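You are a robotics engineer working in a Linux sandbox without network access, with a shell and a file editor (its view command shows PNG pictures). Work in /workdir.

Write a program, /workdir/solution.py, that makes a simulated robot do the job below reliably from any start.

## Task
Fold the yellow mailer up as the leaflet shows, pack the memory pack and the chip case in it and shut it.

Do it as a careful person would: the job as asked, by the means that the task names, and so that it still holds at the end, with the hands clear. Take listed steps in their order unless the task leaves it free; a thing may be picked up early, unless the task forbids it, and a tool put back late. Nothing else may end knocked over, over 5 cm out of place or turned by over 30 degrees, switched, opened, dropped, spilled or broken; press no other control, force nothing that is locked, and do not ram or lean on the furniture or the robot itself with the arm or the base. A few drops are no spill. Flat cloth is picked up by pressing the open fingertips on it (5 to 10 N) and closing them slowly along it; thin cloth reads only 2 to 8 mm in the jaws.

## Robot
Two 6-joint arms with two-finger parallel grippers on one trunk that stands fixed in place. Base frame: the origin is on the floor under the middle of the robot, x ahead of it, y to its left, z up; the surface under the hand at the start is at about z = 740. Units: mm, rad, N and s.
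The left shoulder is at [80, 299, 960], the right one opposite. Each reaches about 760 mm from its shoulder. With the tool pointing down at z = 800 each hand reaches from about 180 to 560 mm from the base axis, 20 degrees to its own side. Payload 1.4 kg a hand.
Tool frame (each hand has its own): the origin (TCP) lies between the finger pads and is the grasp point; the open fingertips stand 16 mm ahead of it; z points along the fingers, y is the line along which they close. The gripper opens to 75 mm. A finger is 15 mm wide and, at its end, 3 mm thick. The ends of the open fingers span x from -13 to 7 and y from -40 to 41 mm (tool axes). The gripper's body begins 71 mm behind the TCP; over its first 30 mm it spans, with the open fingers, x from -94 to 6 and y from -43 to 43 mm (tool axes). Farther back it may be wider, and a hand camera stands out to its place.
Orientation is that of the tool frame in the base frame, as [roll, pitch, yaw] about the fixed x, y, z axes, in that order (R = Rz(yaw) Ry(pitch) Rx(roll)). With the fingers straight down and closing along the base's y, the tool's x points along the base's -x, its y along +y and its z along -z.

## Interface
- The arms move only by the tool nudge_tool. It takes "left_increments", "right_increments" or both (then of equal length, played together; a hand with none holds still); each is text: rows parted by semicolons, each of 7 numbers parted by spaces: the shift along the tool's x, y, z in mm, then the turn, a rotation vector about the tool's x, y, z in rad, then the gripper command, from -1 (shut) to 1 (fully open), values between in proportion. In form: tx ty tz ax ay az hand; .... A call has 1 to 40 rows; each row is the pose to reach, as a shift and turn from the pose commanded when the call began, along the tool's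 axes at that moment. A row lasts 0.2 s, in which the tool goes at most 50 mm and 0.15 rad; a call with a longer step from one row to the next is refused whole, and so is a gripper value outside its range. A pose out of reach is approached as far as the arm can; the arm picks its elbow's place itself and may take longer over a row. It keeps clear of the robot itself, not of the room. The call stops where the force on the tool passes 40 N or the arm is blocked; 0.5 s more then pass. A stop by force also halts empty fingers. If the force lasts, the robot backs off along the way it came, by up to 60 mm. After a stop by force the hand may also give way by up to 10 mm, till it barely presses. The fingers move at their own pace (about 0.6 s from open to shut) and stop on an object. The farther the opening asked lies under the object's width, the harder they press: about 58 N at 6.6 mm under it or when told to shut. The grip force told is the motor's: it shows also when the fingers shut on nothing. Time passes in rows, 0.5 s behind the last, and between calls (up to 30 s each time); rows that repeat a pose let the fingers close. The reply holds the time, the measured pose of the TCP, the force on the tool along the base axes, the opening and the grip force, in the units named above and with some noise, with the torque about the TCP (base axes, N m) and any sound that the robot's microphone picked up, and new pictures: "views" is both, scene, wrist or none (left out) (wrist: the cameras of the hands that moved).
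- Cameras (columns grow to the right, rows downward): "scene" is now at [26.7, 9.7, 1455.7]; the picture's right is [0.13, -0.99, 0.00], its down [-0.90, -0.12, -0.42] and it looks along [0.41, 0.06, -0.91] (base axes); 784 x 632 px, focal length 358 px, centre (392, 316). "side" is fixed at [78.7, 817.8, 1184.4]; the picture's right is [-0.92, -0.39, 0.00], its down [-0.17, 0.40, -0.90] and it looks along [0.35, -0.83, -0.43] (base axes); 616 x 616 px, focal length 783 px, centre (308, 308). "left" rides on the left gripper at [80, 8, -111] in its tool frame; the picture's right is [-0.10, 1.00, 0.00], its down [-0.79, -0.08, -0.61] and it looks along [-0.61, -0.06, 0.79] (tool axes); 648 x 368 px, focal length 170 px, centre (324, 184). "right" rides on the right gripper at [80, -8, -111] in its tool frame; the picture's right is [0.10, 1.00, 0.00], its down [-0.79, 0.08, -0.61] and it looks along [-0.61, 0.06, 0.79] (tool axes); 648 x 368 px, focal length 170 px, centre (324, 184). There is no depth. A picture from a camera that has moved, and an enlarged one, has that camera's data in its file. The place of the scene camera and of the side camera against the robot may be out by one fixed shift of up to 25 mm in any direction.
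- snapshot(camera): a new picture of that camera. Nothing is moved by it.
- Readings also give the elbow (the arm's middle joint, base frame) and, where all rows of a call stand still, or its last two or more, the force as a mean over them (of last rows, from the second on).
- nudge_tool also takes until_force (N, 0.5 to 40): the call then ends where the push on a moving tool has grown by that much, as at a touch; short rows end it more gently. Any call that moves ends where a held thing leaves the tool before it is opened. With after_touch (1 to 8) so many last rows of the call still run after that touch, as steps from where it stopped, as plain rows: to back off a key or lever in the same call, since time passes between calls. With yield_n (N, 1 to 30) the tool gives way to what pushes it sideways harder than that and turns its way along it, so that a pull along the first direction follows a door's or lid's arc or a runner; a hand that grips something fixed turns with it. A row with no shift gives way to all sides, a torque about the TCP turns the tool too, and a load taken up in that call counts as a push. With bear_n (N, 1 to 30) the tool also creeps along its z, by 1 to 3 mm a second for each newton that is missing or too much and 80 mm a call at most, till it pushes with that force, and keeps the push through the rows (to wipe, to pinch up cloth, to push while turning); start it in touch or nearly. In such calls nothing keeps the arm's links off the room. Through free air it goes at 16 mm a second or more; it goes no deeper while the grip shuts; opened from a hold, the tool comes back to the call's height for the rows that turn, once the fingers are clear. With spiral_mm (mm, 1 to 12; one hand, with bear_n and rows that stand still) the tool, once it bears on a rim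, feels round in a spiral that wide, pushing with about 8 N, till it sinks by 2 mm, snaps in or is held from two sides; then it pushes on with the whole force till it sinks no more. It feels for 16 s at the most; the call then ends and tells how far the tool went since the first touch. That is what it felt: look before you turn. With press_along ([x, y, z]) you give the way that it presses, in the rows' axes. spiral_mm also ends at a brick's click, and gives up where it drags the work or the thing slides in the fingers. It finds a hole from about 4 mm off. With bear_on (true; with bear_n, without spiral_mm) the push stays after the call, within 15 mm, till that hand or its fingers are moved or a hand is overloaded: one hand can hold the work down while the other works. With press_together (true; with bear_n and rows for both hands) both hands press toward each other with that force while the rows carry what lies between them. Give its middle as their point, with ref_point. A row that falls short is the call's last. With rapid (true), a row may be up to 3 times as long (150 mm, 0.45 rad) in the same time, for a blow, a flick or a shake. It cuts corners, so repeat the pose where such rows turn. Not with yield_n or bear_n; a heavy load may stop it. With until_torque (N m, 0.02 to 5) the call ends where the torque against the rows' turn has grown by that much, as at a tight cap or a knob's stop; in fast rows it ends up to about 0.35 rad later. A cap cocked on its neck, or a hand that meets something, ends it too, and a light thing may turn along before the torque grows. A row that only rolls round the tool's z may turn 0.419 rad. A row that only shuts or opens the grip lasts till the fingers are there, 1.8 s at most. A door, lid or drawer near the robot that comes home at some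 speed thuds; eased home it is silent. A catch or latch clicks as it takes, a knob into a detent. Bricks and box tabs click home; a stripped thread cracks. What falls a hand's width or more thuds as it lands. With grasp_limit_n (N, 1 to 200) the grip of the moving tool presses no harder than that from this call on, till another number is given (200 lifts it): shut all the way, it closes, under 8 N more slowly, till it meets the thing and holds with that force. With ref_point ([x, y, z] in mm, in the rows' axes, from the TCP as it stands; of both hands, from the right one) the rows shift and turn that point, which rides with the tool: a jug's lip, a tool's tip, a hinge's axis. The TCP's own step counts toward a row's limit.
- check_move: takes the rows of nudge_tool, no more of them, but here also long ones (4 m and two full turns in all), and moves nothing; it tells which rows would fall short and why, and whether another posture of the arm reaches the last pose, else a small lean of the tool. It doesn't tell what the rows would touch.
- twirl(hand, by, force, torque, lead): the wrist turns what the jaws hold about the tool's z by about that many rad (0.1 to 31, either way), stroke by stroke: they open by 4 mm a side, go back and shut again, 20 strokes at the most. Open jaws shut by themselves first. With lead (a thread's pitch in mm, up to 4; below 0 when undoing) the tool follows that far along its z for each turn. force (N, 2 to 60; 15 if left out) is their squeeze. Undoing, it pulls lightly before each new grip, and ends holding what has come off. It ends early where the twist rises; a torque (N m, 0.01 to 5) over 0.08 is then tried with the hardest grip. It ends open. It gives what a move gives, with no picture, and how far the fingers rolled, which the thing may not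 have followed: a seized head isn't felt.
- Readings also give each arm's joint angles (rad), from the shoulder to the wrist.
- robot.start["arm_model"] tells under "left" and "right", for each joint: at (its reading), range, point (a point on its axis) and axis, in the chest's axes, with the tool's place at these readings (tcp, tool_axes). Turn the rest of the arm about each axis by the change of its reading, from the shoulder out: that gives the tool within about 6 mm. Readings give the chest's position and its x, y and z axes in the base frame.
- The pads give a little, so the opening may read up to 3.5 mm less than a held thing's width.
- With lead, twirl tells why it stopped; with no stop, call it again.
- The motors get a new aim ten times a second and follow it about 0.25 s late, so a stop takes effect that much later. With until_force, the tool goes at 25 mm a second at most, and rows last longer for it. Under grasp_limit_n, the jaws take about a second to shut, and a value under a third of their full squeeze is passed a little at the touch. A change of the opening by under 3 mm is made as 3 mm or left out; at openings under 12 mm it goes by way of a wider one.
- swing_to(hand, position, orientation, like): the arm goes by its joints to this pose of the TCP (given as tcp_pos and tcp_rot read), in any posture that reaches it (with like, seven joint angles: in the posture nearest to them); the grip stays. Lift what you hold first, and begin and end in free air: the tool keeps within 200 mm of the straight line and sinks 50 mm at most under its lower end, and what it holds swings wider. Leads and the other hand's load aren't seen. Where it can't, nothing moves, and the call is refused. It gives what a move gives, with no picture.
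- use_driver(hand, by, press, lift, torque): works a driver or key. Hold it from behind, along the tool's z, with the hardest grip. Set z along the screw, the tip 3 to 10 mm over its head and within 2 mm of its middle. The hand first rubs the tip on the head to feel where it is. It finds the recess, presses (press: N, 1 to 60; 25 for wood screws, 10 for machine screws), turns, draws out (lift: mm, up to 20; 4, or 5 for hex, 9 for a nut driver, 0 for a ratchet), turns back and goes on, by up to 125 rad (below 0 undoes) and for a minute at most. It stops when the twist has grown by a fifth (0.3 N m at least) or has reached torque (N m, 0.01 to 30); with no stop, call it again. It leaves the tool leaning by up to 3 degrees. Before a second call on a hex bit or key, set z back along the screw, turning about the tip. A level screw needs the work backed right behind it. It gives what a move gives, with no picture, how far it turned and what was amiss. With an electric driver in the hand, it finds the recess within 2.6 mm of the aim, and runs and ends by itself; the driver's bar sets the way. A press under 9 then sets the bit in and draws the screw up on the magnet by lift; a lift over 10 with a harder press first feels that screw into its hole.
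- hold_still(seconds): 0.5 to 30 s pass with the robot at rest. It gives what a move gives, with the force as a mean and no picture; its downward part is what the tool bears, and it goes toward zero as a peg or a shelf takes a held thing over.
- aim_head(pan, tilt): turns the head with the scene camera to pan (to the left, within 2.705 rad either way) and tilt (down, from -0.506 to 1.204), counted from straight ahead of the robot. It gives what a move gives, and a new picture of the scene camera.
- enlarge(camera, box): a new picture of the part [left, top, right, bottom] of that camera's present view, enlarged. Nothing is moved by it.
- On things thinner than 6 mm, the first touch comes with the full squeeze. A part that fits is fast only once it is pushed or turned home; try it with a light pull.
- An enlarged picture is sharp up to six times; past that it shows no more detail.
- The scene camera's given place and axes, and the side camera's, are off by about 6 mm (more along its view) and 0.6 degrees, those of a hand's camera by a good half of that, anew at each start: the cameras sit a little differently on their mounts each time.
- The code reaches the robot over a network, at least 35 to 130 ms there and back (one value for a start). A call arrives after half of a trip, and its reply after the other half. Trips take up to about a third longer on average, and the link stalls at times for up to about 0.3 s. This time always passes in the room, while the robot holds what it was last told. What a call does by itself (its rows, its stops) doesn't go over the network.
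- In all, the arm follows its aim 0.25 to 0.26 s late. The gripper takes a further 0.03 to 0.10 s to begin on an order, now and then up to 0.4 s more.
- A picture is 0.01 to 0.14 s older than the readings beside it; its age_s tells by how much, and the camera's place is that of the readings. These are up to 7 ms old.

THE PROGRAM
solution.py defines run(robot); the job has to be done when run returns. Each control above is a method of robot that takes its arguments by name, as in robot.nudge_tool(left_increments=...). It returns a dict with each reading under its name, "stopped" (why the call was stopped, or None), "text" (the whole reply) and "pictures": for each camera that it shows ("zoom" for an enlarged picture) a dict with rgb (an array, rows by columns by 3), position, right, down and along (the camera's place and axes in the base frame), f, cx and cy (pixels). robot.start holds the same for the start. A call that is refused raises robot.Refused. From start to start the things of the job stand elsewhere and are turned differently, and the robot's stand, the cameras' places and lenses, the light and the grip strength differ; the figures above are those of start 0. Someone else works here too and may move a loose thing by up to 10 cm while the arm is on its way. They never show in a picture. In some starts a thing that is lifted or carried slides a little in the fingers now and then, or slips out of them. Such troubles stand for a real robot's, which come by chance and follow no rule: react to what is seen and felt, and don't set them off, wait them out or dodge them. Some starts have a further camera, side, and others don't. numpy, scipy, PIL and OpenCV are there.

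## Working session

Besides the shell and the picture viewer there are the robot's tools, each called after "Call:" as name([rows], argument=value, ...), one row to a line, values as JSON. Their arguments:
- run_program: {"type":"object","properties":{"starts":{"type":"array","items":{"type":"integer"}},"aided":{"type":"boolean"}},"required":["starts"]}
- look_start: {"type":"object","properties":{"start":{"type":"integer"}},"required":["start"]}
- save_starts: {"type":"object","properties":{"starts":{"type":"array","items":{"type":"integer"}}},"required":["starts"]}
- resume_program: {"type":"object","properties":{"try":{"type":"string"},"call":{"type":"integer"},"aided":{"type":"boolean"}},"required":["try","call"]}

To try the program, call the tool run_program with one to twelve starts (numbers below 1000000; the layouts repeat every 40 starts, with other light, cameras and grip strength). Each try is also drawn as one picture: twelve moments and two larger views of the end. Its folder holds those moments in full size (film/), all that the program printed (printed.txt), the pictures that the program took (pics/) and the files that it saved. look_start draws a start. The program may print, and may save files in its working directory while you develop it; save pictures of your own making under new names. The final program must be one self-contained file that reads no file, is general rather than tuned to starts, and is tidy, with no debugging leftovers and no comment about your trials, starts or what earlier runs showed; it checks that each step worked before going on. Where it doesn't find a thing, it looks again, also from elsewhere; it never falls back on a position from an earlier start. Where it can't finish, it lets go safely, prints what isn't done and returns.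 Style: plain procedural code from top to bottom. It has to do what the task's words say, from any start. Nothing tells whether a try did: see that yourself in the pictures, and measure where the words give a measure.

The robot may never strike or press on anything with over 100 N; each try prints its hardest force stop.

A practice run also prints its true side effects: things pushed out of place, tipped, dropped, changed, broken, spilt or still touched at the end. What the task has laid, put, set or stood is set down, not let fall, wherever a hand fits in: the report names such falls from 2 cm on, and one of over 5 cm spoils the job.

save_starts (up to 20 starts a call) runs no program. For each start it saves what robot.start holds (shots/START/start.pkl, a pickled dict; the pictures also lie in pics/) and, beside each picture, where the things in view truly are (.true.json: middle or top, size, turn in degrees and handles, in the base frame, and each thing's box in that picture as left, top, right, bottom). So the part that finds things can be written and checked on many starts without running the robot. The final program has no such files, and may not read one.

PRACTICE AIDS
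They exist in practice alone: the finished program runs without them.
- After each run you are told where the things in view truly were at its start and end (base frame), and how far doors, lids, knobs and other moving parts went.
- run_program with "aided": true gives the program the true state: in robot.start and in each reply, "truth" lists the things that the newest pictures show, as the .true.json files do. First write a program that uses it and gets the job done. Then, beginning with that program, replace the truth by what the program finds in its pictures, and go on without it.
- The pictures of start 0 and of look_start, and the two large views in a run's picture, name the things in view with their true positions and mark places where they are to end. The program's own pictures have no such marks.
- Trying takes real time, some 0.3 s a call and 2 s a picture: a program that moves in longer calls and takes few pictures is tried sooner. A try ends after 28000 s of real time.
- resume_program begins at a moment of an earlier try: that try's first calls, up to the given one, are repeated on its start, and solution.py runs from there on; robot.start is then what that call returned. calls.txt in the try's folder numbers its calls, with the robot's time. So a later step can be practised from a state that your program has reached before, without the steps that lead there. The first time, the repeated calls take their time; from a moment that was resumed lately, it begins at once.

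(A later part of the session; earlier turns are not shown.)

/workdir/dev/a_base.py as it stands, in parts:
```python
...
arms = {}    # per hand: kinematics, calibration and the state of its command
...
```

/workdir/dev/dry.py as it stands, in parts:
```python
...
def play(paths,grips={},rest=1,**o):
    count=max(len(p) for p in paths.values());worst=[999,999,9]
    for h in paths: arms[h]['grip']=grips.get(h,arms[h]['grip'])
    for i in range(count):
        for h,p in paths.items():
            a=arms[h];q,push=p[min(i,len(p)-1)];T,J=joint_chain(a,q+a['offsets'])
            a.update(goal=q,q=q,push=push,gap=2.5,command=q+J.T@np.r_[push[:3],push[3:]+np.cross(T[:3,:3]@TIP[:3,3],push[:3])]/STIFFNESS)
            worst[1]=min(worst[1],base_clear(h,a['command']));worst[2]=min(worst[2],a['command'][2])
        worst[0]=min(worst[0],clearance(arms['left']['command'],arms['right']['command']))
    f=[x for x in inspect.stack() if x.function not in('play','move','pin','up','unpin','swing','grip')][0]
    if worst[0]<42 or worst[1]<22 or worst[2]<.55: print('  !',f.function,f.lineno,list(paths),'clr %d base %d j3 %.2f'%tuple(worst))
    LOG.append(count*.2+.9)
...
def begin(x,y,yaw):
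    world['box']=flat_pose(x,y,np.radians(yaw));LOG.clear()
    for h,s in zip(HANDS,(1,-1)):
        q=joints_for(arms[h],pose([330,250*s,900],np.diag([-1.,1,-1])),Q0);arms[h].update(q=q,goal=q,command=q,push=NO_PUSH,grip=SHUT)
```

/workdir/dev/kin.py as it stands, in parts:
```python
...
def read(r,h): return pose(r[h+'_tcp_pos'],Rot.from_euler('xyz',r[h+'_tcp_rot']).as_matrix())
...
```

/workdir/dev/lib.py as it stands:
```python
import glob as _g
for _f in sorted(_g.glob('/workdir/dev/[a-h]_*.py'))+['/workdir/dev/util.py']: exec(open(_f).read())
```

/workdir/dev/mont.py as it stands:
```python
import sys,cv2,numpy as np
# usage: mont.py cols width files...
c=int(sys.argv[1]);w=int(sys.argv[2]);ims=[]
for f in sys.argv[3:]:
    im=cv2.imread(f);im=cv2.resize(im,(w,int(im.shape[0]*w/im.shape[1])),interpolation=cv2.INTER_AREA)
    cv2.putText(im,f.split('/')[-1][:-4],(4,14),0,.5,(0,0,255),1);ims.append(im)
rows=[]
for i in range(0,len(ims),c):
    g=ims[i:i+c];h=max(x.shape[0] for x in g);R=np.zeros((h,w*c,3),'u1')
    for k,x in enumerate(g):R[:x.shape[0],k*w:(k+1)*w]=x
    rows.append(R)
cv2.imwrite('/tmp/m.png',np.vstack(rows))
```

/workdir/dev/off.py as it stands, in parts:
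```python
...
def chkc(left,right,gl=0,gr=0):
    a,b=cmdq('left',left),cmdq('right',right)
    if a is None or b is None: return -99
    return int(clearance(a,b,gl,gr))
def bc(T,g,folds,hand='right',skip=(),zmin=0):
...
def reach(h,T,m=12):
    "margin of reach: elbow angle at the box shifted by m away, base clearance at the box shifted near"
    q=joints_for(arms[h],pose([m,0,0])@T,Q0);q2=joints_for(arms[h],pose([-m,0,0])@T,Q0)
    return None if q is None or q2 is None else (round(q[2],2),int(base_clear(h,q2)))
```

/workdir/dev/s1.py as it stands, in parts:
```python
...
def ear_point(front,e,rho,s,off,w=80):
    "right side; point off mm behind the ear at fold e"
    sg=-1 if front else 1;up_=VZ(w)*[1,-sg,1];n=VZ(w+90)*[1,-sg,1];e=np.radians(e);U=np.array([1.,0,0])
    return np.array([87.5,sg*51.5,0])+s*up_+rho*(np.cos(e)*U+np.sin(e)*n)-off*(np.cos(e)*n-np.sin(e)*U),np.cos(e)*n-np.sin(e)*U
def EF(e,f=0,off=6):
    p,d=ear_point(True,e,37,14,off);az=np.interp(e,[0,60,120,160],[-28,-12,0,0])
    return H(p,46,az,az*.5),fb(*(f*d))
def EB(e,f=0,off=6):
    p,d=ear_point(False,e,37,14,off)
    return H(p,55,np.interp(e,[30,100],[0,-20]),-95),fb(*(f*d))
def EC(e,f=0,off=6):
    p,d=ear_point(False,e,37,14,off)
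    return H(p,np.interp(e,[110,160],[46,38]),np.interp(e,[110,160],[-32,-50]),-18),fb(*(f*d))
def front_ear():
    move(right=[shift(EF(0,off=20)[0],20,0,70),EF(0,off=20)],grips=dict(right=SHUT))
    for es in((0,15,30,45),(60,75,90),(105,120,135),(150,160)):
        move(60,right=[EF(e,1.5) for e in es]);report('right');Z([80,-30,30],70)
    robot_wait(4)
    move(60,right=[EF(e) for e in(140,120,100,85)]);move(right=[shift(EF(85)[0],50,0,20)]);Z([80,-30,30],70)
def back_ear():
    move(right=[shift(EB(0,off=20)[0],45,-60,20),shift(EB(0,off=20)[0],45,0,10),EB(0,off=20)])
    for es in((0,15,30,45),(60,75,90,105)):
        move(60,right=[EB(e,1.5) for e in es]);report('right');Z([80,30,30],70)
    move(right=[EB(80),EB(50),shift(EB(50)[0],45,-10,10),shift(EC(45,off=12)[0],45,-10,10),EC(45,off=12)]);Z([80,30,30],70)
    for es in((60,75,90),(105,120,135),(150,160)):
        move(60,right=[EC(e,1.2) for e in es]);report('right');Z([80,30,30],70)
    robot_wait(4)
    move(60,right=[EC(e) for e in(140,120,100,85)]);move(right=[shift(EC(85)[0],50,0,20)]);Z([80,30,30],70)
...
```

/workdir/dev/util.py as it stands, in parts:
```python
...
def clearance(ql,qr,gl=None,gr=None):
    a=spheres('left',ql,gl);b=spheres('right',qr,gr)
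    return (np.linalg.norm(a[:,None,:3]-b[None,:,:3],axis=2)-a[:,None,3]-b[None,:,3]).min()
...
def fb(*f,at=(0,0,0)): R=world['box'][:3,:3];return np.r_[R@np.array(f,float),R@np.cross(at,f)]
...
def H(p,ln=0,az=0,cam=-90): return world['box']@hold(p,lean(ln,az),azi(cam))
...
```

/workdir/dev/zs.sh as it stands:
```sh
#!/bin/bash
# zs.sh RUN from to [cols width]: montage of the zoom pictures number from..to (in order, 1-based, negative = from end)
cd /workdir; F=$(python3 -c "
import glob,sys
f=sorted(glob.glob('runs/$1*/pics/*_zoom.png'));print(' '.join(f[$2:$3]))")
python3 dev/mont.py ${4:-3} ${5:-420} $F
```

View /workdir/runs/049_start3/film.png

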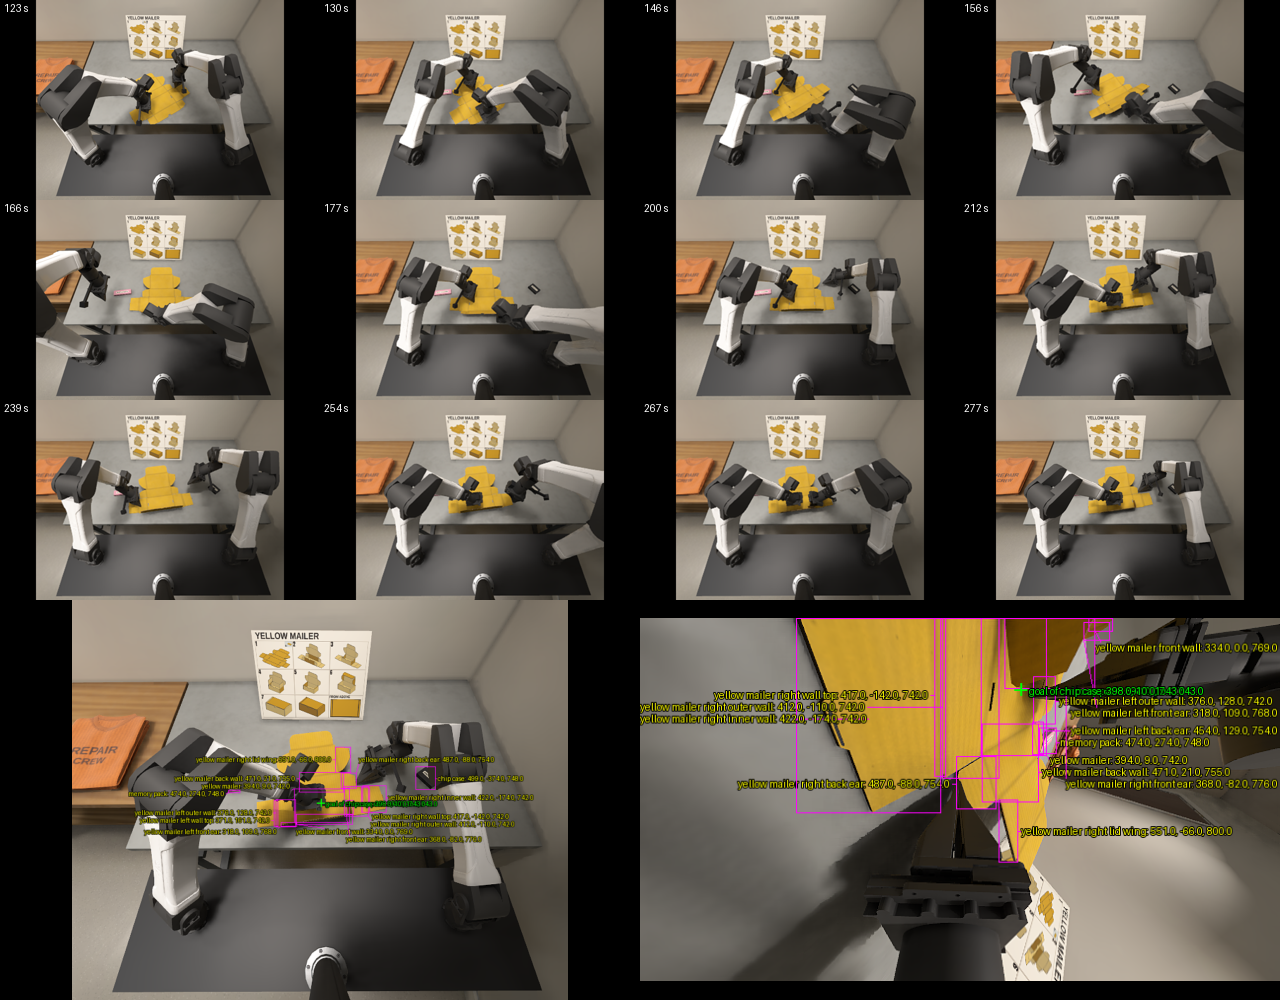

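Call:
resume_program(try="047_start3", call=79, aided=true)

```text
start 3: the program ran to its end; ended at 296 s after 100 calls; force stops 0; side effects: mailer is still touched; picture: runs/050_start3/film.png
truly, at the start (base frame, mm): yellow mailer middle [456.0, -36.0, 741.0], turned -83.0 degrees; memory pack middle [476.0, 263.0, 748.0], turned 97.0 degrees; yellow mailer inside top [460.0, -35.0, 743.0], turned -83.0 degrees; chip case middle [499.0, -374.0, 748.0], turned 36.0 degrees; yellow mailer left inner wall middle [434.0, 148.0, 741.0], turned to -0.0 degrees (shut 90.0, open 0.0); yellow mailer right inner wall middle [479.0, -220.0, 741.0], turned to -0.0 degrees (shut 90.0, open 0.0)
truly, at the end (base frame, mm): yellow mailer middle [392.0, 12.0, 741.0], turned -84.0 degrees; memory pack middle [472.0, 275.0, 748.0], turned 95.0 degrees; yellow mailer inside top [396.0, 12.0, 743.0], turned -84.0 degrees; chip case middle [499.0, -374.0, 748.0], turned 36.0 degrees; yellow mailer right wall top middle [409.0, -141.0, 742.0], turned to 0.5 degrees (shut 90.0, open 0.0); yellow mailer right inner wall middle [412.0, -172.0, 742.0], turned to -0.1 degrees (shut 90.0, open 0.0); yellow mailer right outer wall middle [405.0, -108.0, 742.0], turned to 0.1 degrees (shut 90.0, open 0.0); yellow mailer right back ear middle [466.0, -91.0, 768.0], turned to 6.8 degrees (shut 90.0, open 0.0); yellow mailer left outer wall middle [379.0, 131.0, 742.0], turned to 0.7 degrees (shut 90.0, open 0.0); yellow mailer front wall middle [331.0, 5.0, 769.0], turned to 69.4 degrees (shut 90.0, open 0.0); yellow mailer left front ear middle [319.0, 114.0, 768.0], turned to -0.5 degrees (shut 90.0, open 0.0); yellow mailer back wall middle [457.0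, 19.0, 768.0], turned to 62.3 degrees (shut 90.0, open 0.0); yellow mailer right front ear middle [361.0, -78.0, 776.0], turned to 92.9 degrees (shut 90.0, open 0.0); yellow mailer left back ear middle [444.0, 128.0, 766.0], turned to -1.1 degrees (shut 90.0, open 0.0); yellow mailer left wall top middle [375.0, 164.0, 742.0], turned to 1.1 degrees (shut 90.0, open 0.0); yellow mailer right lid wing middle [498.0, -77.0, 841.0], turned to 17.7 degrees (shut 90.0, open 0.0)
truly, parts that move: yellow mailer left inner wall turns from 90 (shut) to 0 (open) degrees: -0 at the start, -0 to -0 on the way, -0 at the end; yellow mailer right inner wall turns from 90 (shut) to 0 (open) degrees: -0 at the start, -0.1 to -0 on the way, -0.1 at the end; yellow mailer right outer wall turns from 90 (shut) to 0 (open) degrees: -0 at the start, -0.4 to 1.6 on the way, 0.1 at the end; yellow mailer right wall top turns from 90 (shut) to 0 (open) degrees: 1.2 at the start, 0.5 to 1.2 on the way, 0.5 at the end; yellow mailer left outer wall turns from 90 (shut) to 0 (open) degrees: 0 at the start, -0.1 to 2.7 on the way, 0.7 at the end; yellow mailer left front ear turns from 90 (shut) to 0 (open) degrees: 0.2 at the start, -0.6 to 0.2 on the way, -0.5 at the end; yellow mailer left wall top turns from 90 (shut) to 0 (open) degrees: 0.6 at the start, 0.5 to 2.3 on the way, 1.1 at the end; yellow mailer right back ear turns from 90 (shut) to 0 (open) degrees: 0.2 at the start, -1.2 to 44.9 on the way, 6.8 at the end
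=2 rlw=21.1 row=-0.3
    right goal [ 40.  -33.   85.5] is [ 40.  -34.6  87.6] F [-0.1  8.4 -0.5] f [-0.9 -0.6 -2.1] gap 0.0 clr 195
  Z139 bw=136.3 fw=78.7 lbe=-2.2 lfe=-0.6 lwt=2.2 lid=10.4 rfe=-0.6 rlw=17.7
  Z141 bw=136.6 fw=78.7 lbe=-2.8 lfe=-0.6 lwt=2.2 lid=10 rfe=-0.6 rlw=17.7
  Z143 fw=78.7 lbe=-1.2 lfe=-0.6 lwt=2.2 rbe=-1.2 rlw=17.9 rwt=0.5
  box [391.   11.4 741.4] -83.8 tilt 0 moved [-8.8 13.9] 5.6 res 0.4
checkpoint d call 149
    right goal [117.9 -32.3  17.6] is [116.4 -23.9  20.5] F [-0.2 -6.8  2.7] f [ 1.1 -1.7  3.5] gap 0.0 clr 92
  Z152 bw=75.8 fw=85.3 lbe=-1.2 lfe=-0.6 lwt=1.2 rbe=-1.2 rfe=54.4 rlw=17.8 rwt=0.5
    right goal [ 93.5 -17.5  20.2] is [ 89.4 -16.3  20.5] F [ 1.5 -7.   2.5] f [ 0.3 -1.   2.3] gap 0.0 clr 69
  Z154 bw=75.8 fw=78.5 lbe=-1.2 lfe=-0.6 lwt=1.2 rbe=-1.2 rfe=94 rlw=17.8 rwt=0.5
    right goal [ 65.6 -24.   19.1] is [ 62.9 -26.5  20.7] F [ 0.   7.5 -2.8] f [-0.2 -0.6  0.8] gap 0.0 clr 44
  Z156 bw=75.8 fw=73.3 lbe=-1.2 lfe=-0.6 lwt=1.2 rbe=-1.2 rfe=134.8 rlw=17.8 rwt=0.5
    right goal [ 54.8 -35.9  17. ] is [ 53.7 -42.8  15.7] F [ 0.6  7.4 -3.1] f [-0.4 -0.5 -0.7] gap 0.0 clr 36
  Z158 bw=75.8 fw=69.5 lbe=-1.2 lfe=-0.6 lwt=1.2 lid=1.1 rbe=-1.2 rfe=160.1 rwt=0.5
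  Z162 bw=75.8 fw=69.5 lbe=-1.2 lfe=-0.5 lwt=1.2 rbe=-1.2 rfe=92.9 rlw=17.8 rwt=0.5
checkpoint e call 162
    right goal [117.9  32.3  17.6] is [116.9  20.8  14. ] F [ 4.7  7.  -4.5] f [-1.6  1.  -0.1] gap 0.0 clr 133
  Z165 bw=65.9 fw=69.5 lbe=-1.2 lfe=-0.5 lwt=1.2 rbe=44.9 rfe=92.9 rlw=17.8 rwt=0.5
    right goal [83.7 17.2 20.3] is [80.  13.2 20.5] F [ 0.7  6.3 -4.1] f [-0.6  0.8 -0.3] gap 0.0 clr 99
  Z167 bw=65.6 fw=69.5 lbe=-1.2 lfe=-0.5 lwt=1.2 rbe=20.5 rfe=92.9 rlw=17.8 rwt=0.5
  Z169 bw=62.3 fw=69.5 lbe=-1.2 lfe=-0.5 lwt=1.2 rbe=6.8 rfe=92.9 rlw=17.8 rwt=0.5
    right goal [93.5 17.5 20.2] is [86.2 14.8 22. ] F [-0.5  6.8 -3.4] f [ 1.  -0.5  2.4] gap 0.0 clr 54
  Z171 bw=62.3 fw=69.5 lbe=-1.2 lfe=-0.5 lwt=1.2 rbe=6.8 rfe=92.9 rlw=17.8 rwt=0.5
    right goal [65.6 24.  19.1] is [59.1 29.4 25. ] F [ 3.6 -5.6  2.5] f [ 0.2 -0.  -0.6] gap 0.0 clr 18
  Z173 bw=62.3 fw=69.5 lbe=-1.2 lfe=-0.5 lwt=1.2 lid=0.7 rbe=6.8 rfe=92.9 rlw=17.8 rwt=0.5
    right goal [54.8 35.9 17. ] is [57.6 40.2 28.6] F [ 16.8 -13.   11.5] f [-1.5  4.5 -6.7] gap 0.0 clr 14
  Z175 bw=62.3 fw=69.5 lbe=-1.2 lfe=-0.5 low=0.7 lwt=1.1 lid=0.7 rbe=6.8 rfe=92.9 rlw=17.8 rwt=0.5
  Z179 bw=62.3 fw=69.4 lbe=-1.1 lfe=-0.5 low=0.7 lwt=1.1 rbe=6.8 rfe=92.9 rlw=17.7 rwt=0.5
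checkpoint f call 179
```

```bash
cd /workdir; cat > dev/p.sh <<'EOF'
#!/bin/bash
# p.sh [from-pattern]: printed output of the newest run, without tiny angles
cd /workdir; d=$(ls -d runs/* | tail -1); echo $d
sed -n "/${1:-.}/,\$p" $d/printed.txt | sed -E 's/ [a-z]+=-?[012](\.[0-9])?\b//g; s/ [a-z]+=-?[012](\.[0-9])?\b//g; s/  +/ /g' | cut -c1-170
EOF
chmod +x dev/p.sh; dev/p.sh | head -32
```

```text
runs/050_start3
 box [397. -8.6 741.4] -47.5 tilt 0 moved [12.7 -6.5] 11.3 res 0.5
checkpoint flat call 85
 left goal [ 6. 94. 1.4] is [ 3.3 93.7 0.1] F [-5.5 0.7 19.4] f [ 0. -4.3 -16.5] gap 0.0 clr 126
 right goal [ 24. -80.4 1.2] is [ 21.5 -77.1 2.6] F [ -0.2 -17.4 5.5] f [ 0.1 10.1 -3.8] gap 61.2 clr 126
 left goal [ 6. 94. 1.4] is [ 3.4 93.7 0.2] F [-5.3 1. 19.5] f [ 0.2 -4.3 -16.9] gap 0.0 clr 94
 right goal [ 24. -33. 115.6] is [ 23.4 -35.6 111.9] F [ -0.4 -15.7 3.1] f [-0.2 6.9 -4.2] gap 60.8 clr 94
 Z91 bw=39.7 fw=7.9
 Z93 bw=13.2
 Z95 bw=14
 right goal [ 45. -77.5 51.8] is [ 46.7 -73.2 61.2] F [ 1.7 -3.6 -3.8] f [-0. 0.5 -0.1] gap 2.5 clr 182
 Z97 bw=22 fw=14.2
 right goal [ 45. 51.1 140.7] is [ 46.1 49.9 140.8] F [ 1.1 -14.9 -2.7] f [-0.5 1.4 1.5] gap 2.5 clr 60
 Z99 bw=90.2 fw=-5
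 Z102 bw=53.5 fw=5.4
 Z104 bw=53.6 fw=4.1
 right goal [ 45. -51.5 39.8] is [ 45.6 -55.7 36.9] F [ 0.8 -8.2 2.7] f [-0.6 -1.4 -1. ] gap 2.5 clr 118
 Z106 bw=41 fw=89.3
 right goal [ 45. -51.5 38. ] is [ 40.9 -41.2 40. ] F [ 2.8 -1.1 3.8] f [ 0.2 -1.2 -3.1] gap 2.5 clr 181
 Z109 bw=41.2 fw=85.4
 box [377.2 2.4 741.4] -89.3 tilt 1 moved [-2.4 -2.8] 0.7 res 0.4
 Z117 bw=40.5 fw=48.8
checkpoint a call 117
 right goal [ 55. -19.3 38.5] is [ 57. -24.7 36.1] F [ 2.8 -8.6 3.6] f [ 0.1 2.8 -1.3] gap 0.0 clr 59
 Z121 bw=40.5 fw=131.8
 right goal [ 55. -19.3 38.5] is [ 56.1 -21.5 36.4] F [ 2.5 -6.6 1.8] f [ 0.2 3.6 -0.1] gap 0.0 clr 58
 Z125 bw=40.5 fw=134.3
 Z129 bw=40.5 fw=78.9
checkpoint b call 129
 Z135 bw=42.1 fw=78.8 rlw=-4
 right goal [54. 97.8 98.1] is [ 58.8 100.3 95.4] F [ 1.8 1.5 -3. ] f [-1. -2.1 -0.1] gap 0.0 clr 217
 Z137 bw=76.5 rlw=21.1
```

```bash
cd /workdir; dev/zs.sh 050 -9 -4 5 360; python3 - <<'EOF'
s=open('/workdir/dev/dry.py').read()
s=s.replace("clearance(arms['left']['command'],arms['right']['command']))","clearance(arms['left']['command'],arms['right']['command']),clearance(arms['left']['q'],arms['right']['q'])+8)")
open('/workdir/dev/dry.py','w').write(s)
EOF
```

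```text
(no output)
```

View /tmp/m.png

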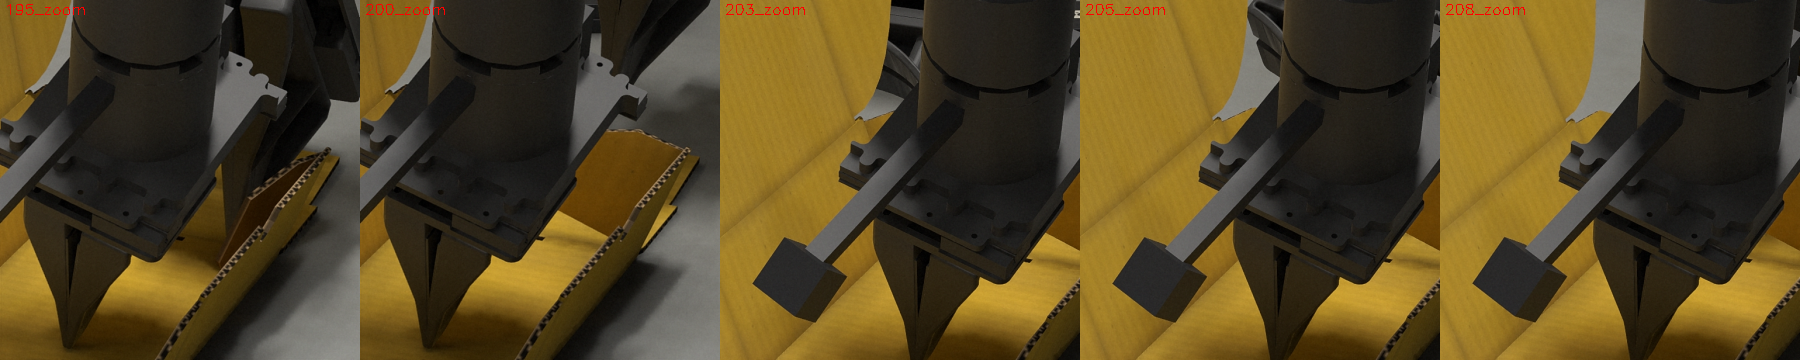

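```bash
cd /workdir; python3 - <<'EOF'
s=open('/workdir/dev/s1.py').read()
s=s.replace("ear_point(True,e,37,14,off)","ear_point(True,e,34,18,off,76)").replace("ear_point(False,e,37,14,off)","ear_point(False,e,34,22,off,74)")
s=s.replace("EF(e,1.5)","EF(e,1.1)").replace("EB(e,1.5)","EB(e,1.1)").replace("EC(e,1.2)","EC(e,1)")
open('/workdir/dev/s1.py','w').write(s)
EOF
cat > /tmp/t2.py <<'EOF'
for f in('off','s1','dry'): exec(compile(open('/workdir/dev/%s.py'%f).read(),f,'exec')) if f!='off' else exec(open('/workdir/dev/off.py').read())
begin(385,0,-90)
R=[EF(160,1.1),EC(160,1),EC(135,1)]
res=[]
for u,v in((-45,0),(-45,-15),(-58,0),(-45,15),(-30,-10)):
  for ln in(20,28):
    for az in(160,180,-160,-135):
      for cam in(120,150,180,-160,-140):
        L=H([u,v,1.4],ln,az,cam)
        if reach('left',L) is None: continue
        b=bc(L,0,{'back':80,'front':80,'left front ear':95,'left back ear':95,'left wing':18},'left',('floor','table'),15)
        if b<3: continue
        c=min(min(chkc((L,fb(0,0,-15)),r)-8,chkc(L,r[0])) for r in R)
        res.append((c,int(b),u,v,ln,az,cam))
for r in sorted(res)[::-1][:10]: print(r)
EOF
python3 /tmp/t2.py
```

```text
(14, 4, -45, -15, 28, -160, 180)
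(13, 3, -45, 15, 28, -160, 150)
(11, 3, -45, -15, 28, -135, 180)
(10, 4, -45, 0, 28, 160, 150)
(8, 8, -30, -10, 28, 180, 150)
(8, 4, -45, 15, 28, -160, -160)
(6, 9, -45, 0, 20, -160, 150)
(6, 6, -45, -15, 20, 180, 150)
(6, 6, -58, 0, 20, -135, -160)
(6, 5, -45, -15, 28, -135, -160)
```

```bash
cd /workdir; ls dev; wc -l dev/*.py; cat dev/a_base.py
```

```text
__pycache__
a_base.py
b_cal.py
build.sh
c_model.py
dry.py
e1.py
e2.py
e3.py
kin.py
lib.py
mont.py
off.py
p.sh
s1.py
util.py
vis0.py
x1.py
x2.py
x3.py
zs.sh
  261 dev/a_base.py
  148 dev/b_cal.py
   43 dev/c_model.py
   27 dev/dry.py
   38 dev/e1.py
   44 dev/e2.py
   37 dev/e3.py
   26 dev/kin.py
    2 dev/lib.py
   12 dev/mont.py
   33 dev/off.py
   78 dev/s1.py
  144 dev/util.py
   46 dev/vis0.py
   41 dev/x1.py
    7 dev/x2.py
   44 dev/x3.py
 1031 total
import cv2
import numpy as np
from scipy.ndimage import map_coordinates
from scipy.optimize import least_squares
from scipy.spatial.transform import Rotation

# ---------------------------------------------------------------- geometry

HANDS = ("left", "right")
TABLE_Z = 740.0
CARD = 2.8
OPEN, SHUT = 1.0, -1.0

arms = {}    # per hand: kinematics, calibration and the state of its command
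world = {}   # the robot, the scene camera's correction and what is known of the mailer


class Trouble(Exception):
    """A step did not work and cannot be mended."""


def unit(v):
    return np.asarray(v, float) / np.linalg.norm(v)


def pose(position, rotation=np.eye(3)):
    T = np.eye(4)
    T[:3, :3] = rotation
    T[:3, 3] = position
    return T


def spin(rotvec):
    return cv2.Rodrigues(np.asarray(rotvec, float))[0]


def rotvec(rotation):
    return Rotation.from_matrix(rotation).as_rotvec()


def twist(x):
    return pose(x[:3], spin(x[3:6]))


def about(point, axis, angle):
    R = spin(np.asarray(axis, float) * angle)
    return pose(point - R @ point, R)


def flat_pose(x, y, yaw):
    return twist([x, y, TABLE_Z + CARD / 2, 0, 0, yaw])


def yaw_of(T):
    return np.arctan2(T[1, 0], T[0, 0])


def inverse(T):
    return pose(-T[:3, :3].T @ T[:3, 3], T[:3, :3].T)


def carry(T, points):
    return np.asarray(points, float) @ T[:3, :3].T + T[:3, 3]


def gap(A, B):
    """The shift and turn that lead from B to A."""
    return np.r_[A[:3, 3] - B[:3, 3], rotvec(A[:3, :3] @ B[:3, :3].T)]


def blend(A, B, t):
    d = gap(B, A) * t
    return pose(A[:3, 3] + d[:3], spin(d[3:]) @ A[:3, :3])


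# ---------------------------------------------------------------- arms
# A hand's pose is that of its fingertips' end, with the tool's axes.

JOINTS = [0, 1, 3, 4, 5, 6]
TIP = pose([0.5, 0, 16])
# Joint friction: a joint moves only while its command leads it by this much (rad).
FRICTION = np.array([7.0, 24.5, 15.0, 13.0, 14.0, 14.0]) / 1000
SAG = np.array([0.0, -3.5, -2.5, 0.0, 0.0, 0.0]) / 1000
STIFFNESS = np.array([80.0, 80.0, 80.0, 10.0, 10.0, 10.0]) * 1000    # N mm / rad
NO_PUSH = np.zeros(6)


def joint_chain(arm, q):
    """The TCP's pose at these joint angles, and its Jacobian."""
    T = np.eye(4)
    axes, points = [], []
    for axis, point, angle in zip(arm["axes"], arm["points"], q - arm["at"]):
        axes.append(T[:3, :3] @ axis)
        points.append(carry(T, point))
        T = T @ about(point, axis, angle)
    T = T @ arm["tcp"]
    return T, np.vstack([np.cross(axes, T[:3, 3] - points).T, np.transpose(axes)])


def solve_chain(arm, T, q):
    """Joint angles near q that put the TCP at T, or None."""
    weight = np.array([1, 1, 1, 300, 300, 300])
    for _ in range(60):
        now, jacobian = joint_chain(arm, q)
        error = gap(T, now) * weight
        if np.abs(error).max() < 0.02:
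            return q
        jacobian = jacobian * weight[:, None]
        step = np.linalg.solve(jacobian.T @ jacobian + 4 * np.eye(6), jacobian.T @ error)
        q = q + step * min(1, 0.3 / np.abs(step).max())
    return None


def tip_at(arm, q):
    """Where the fingertips truly are at these joint readings."""
    return arm["base"] @ joint_chain(arm, q + arm["offsets"])[0] @ TIP


def joints_for(arm, T, q):
    """The joint readings near q at which the fingertips truly are at T, or None out of reach."""
    q = solve_chain(arm, inverse(arm["base"]) @ T @ inverse(TIP), q + arm["offsets"])
    if q is None:
        return None
    q = q - arm["offsets"]
    if np.any(q < arm["range"][:, 0] + 0.04) or np.any(q > arm["range"][:, 1] - 0.04) or q[2] < 0.3:
        return None
    return q


def tip(hand):
    return tip_at(arms[hand], arms[hand]["q"])


def take_readings(reply):
    for hand, arm in arms.items():
        if hand + "_tcp_pos" in reply:
            read = pose(reply[hand + "_tcp_pos"], Rotation.from_euler("xyz", reply[hand + "_tcp_rot"]).as_matrix())
            rough = np.array(reply[hand + "_joint angles"])[JOINTS]
            q = solve_chain(arm, read, rough)
            arm.update(q=rough if q is None else q, gap=reply[hand + "_finger_gap"])
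    return reply


def set_up_arms(robot):
    start = robot.start
    world["robot"] = robot
    chest = pose(start["chest position"], Rotation.from_matrix(np.transpose(start["chest axes"])).as_matrix())
    for hand, side in zip(HANDS, (1, -1)):
        model = start["arm_model"][hand]
        camera_axes = [[-0.098 * side, -0.787, -0.609], [0.995, -0.077 * side, -0.06 * side], [0, -0.612, 0.791]]
        bracket = inverse(TIP) @ pose([80.4, 7.8 * side, -111], Rotation.from_matrix(camera_axes).as_matrix())
        arms[hand] = dict(
            axes=np.array([chest[:3, :3] @ unit(model["axis"][j]) for j in JOINTS]),
            points=carry(chest, model["point"])[JOINTS],
            at=np.array(model["at"])[JOINTS],
            range=np.array(model["range"])[JOINTS],
            tcp=chest @ pose(model["tcp"], Rotation.from_matrix(np.transpose(model["tool_axes"])).as_matrix()),
            bracket=bracket, mount=bracket, base=np.eye(4), offsets=np.zeros(6), sightings=[], touches=[],
            slack=np.zeros(6), trim=np.zeros(6), push=NO_PUSH, grip=OPEN)
    take_readings(start)
    for arm in arms.values():
        arm.update(goal=arm["q"], command=arm["q"])


def play(paths, grips={}, rest=1, **options):
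    """Run joint paths (per hand, one entry a row), leading each joint by its friction."""
    count = max(len(path) for path in paths.values()) + rest
    commands = {}
    for hand, path in paths.items():
        arm = arms[hand]
        arm["grip"] = grips.get(hand, arm["grip"])
        commands[hand] = [arm["command"]]
        for q, push in path + [path[-1]] * (count - len(path)):
            arm["slack"] = np.clip(arm["slack"] + (q - arm["goal"]) / 0.002, -1, 1)
            arm.update(goal=q, push=push)
            T, jacobian = joint_chain(arm, q + arm["offsets"])
            torque = jacobian.T @ np.r_[push[:3], push[3:] + np.cross(T[:3, :3] @ TIP[:3, 3], push[:3])]
            commands[hand].append(q + SAG + arm["trim"] + FRICTION * arm["slack"] + torque / STIFFNESS)
    rows = []
    for i in range(count):
        steps = [gap(*[joint_chain(arms[hand], q)[0] for q in c[i:i + 2]]) for hand, c in commands.items()]
        parts = int(max(max(np.linalg.norm(d[:3]) / 46, np.linalg.norm(d[3:]) / 0.14) for d in steps)) + 1
        for k in range(1, parts + 1):
            rows.append({hand: c[i] + (c[i + 1] - c[i]) * k / parts for hand, c in commands.items()})
    while rows:
        texts, taken = {hand: [] for hand in paths}, 0
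        for row in rows[:40]:
            moves = {hand: inverse(joint_chain(arms[hand], arms[hand]["command"])[0]) @ joint_chain(arms[hand], q)[0]
                     for hand, q in row.items()}
            if any(np.linalg.norm(rotvec(T[:3, :3])) > 2.4 for T in moves.values()):
                break
            for hand, T in moves.items():
                texts[hand].append(" ".join("%.5f" % x for x in (*T[:3, 3], *rotvec(T[:3, :3]), arms[hand]["grip"])))
            taken += 1
        reply = take_readings(world["robot"].nudge_tool(
            **{hand + "_increments": ";".join(text) for hand, text in texts.items()}, **options))
        for hand, q in rows[taken - 1].items():
            arms[hand]["command"] = q
        rows = rows[taken:]
        world["heard"] = world.get("heard", "") + str(reply.get("sound", ""))
        if reply["stopped"] or "out of reach" in reply["text"]:
            for hand in paths:
                arms[hand].update(goal=arms[hand]["q"], command=arms[hand]["q"], slack=np.zeros(6), trim=np.zeros(6), push=NO_PUSH)
            raise Trouble("the arm was stopped: %s" % reply["stopped"])
    return reply


def straight(hand, poses, speed):
    """The joint path that takes the fingertips straight through these poses at this speed (mm/s)."""
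    arm = arms[hand]
    q, path = arm["goal"], []
    last, last_push = tip_at(arm, q), arm["push"]
    for step in poses:
        T, push = step if isinstance(step, tuple) else (step, NO_PUSH)
        d = gap(T, last)
        length = max(np.linalg.norm(d[:3]), 150 * np.linalg.norm(d[3:]), 2 * np.linalg.norm(push[:3] - last_push[:3]))
        count = int(length / (0.2 * speed)) + 1
        for i in range(1, count + 1):
            q = joints_for(arm, blend(last, T, i / count), q)
            if q is None:
                raise Trouble("the %s hand cannot reach %s" % (hand, np.round(T[:3, 3])))
            path.append((q, last_push + (push - last_push) * i / count))
        last, last_push = T, push
    return path


def move(speed=120, grips={}, **poses):
    """Move one hand or both, each through its list of poses."""
    return play({hand: straight(hand, way, speed) for hand, way in poses.items()}, grips)


def swing(grips={}, **poses):
    """Move one hand or both to a pose by the joints; for free air only."""
    paths = {}
    for hand, T in poses.items():
        arm = arms[hand]
        q = joints_for(arm, T, np.array([0.3, 0.6, 1.5, 0.8, 1.57, 0.0]))
        if q is None:
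            raise Trouble("the %s hand cannot reach %s" % (hand, np.round(T[:3, 3])))
        count = int(np.max(np.abs(q - arm["goal"]) / [0.08, 0.08, 0.1, 0.12, 0.12, 0.12])) + 2
        paths[hand] = [(step, NO_PUSH) for step in np.linspace(arm["goal"], q, count + 1)[1:]]
    return play(paths, grips)


def settle(*hands, within=0.8):
    """Bring hands that are in free air exactly to where they were sent."""
    for _ in range(4):
        off = [h for h in hands if np.linalg.norm(gap(tip_at(arms[h], arms[h]["goal"]), tip(h))[:3]) > within]
        if not off:
            return
        for hand in off:
            arm = arms[hand]
            error = arm["goal"] - arm["q"]
            back = (error * arm["slack"] < 0.001) & (np.abs(error) > 0.0015)
            arm["trim"] = np.where(back, 0.5 * error, arm["trim"] + error)
            arm["slack"] = np.where(back, 0.85 * np.sign(error), arm["slack"])
        play({hand: [(arms[hand]["goal"], NO_PUSH)] for hand in off})


def grip(force=200, **grips):
    return play({hand: [(arms[hand]["goal"], arms[hand]["push"])] for hand in grips}, grips, rest=3, grasp_limit_n=force)
```

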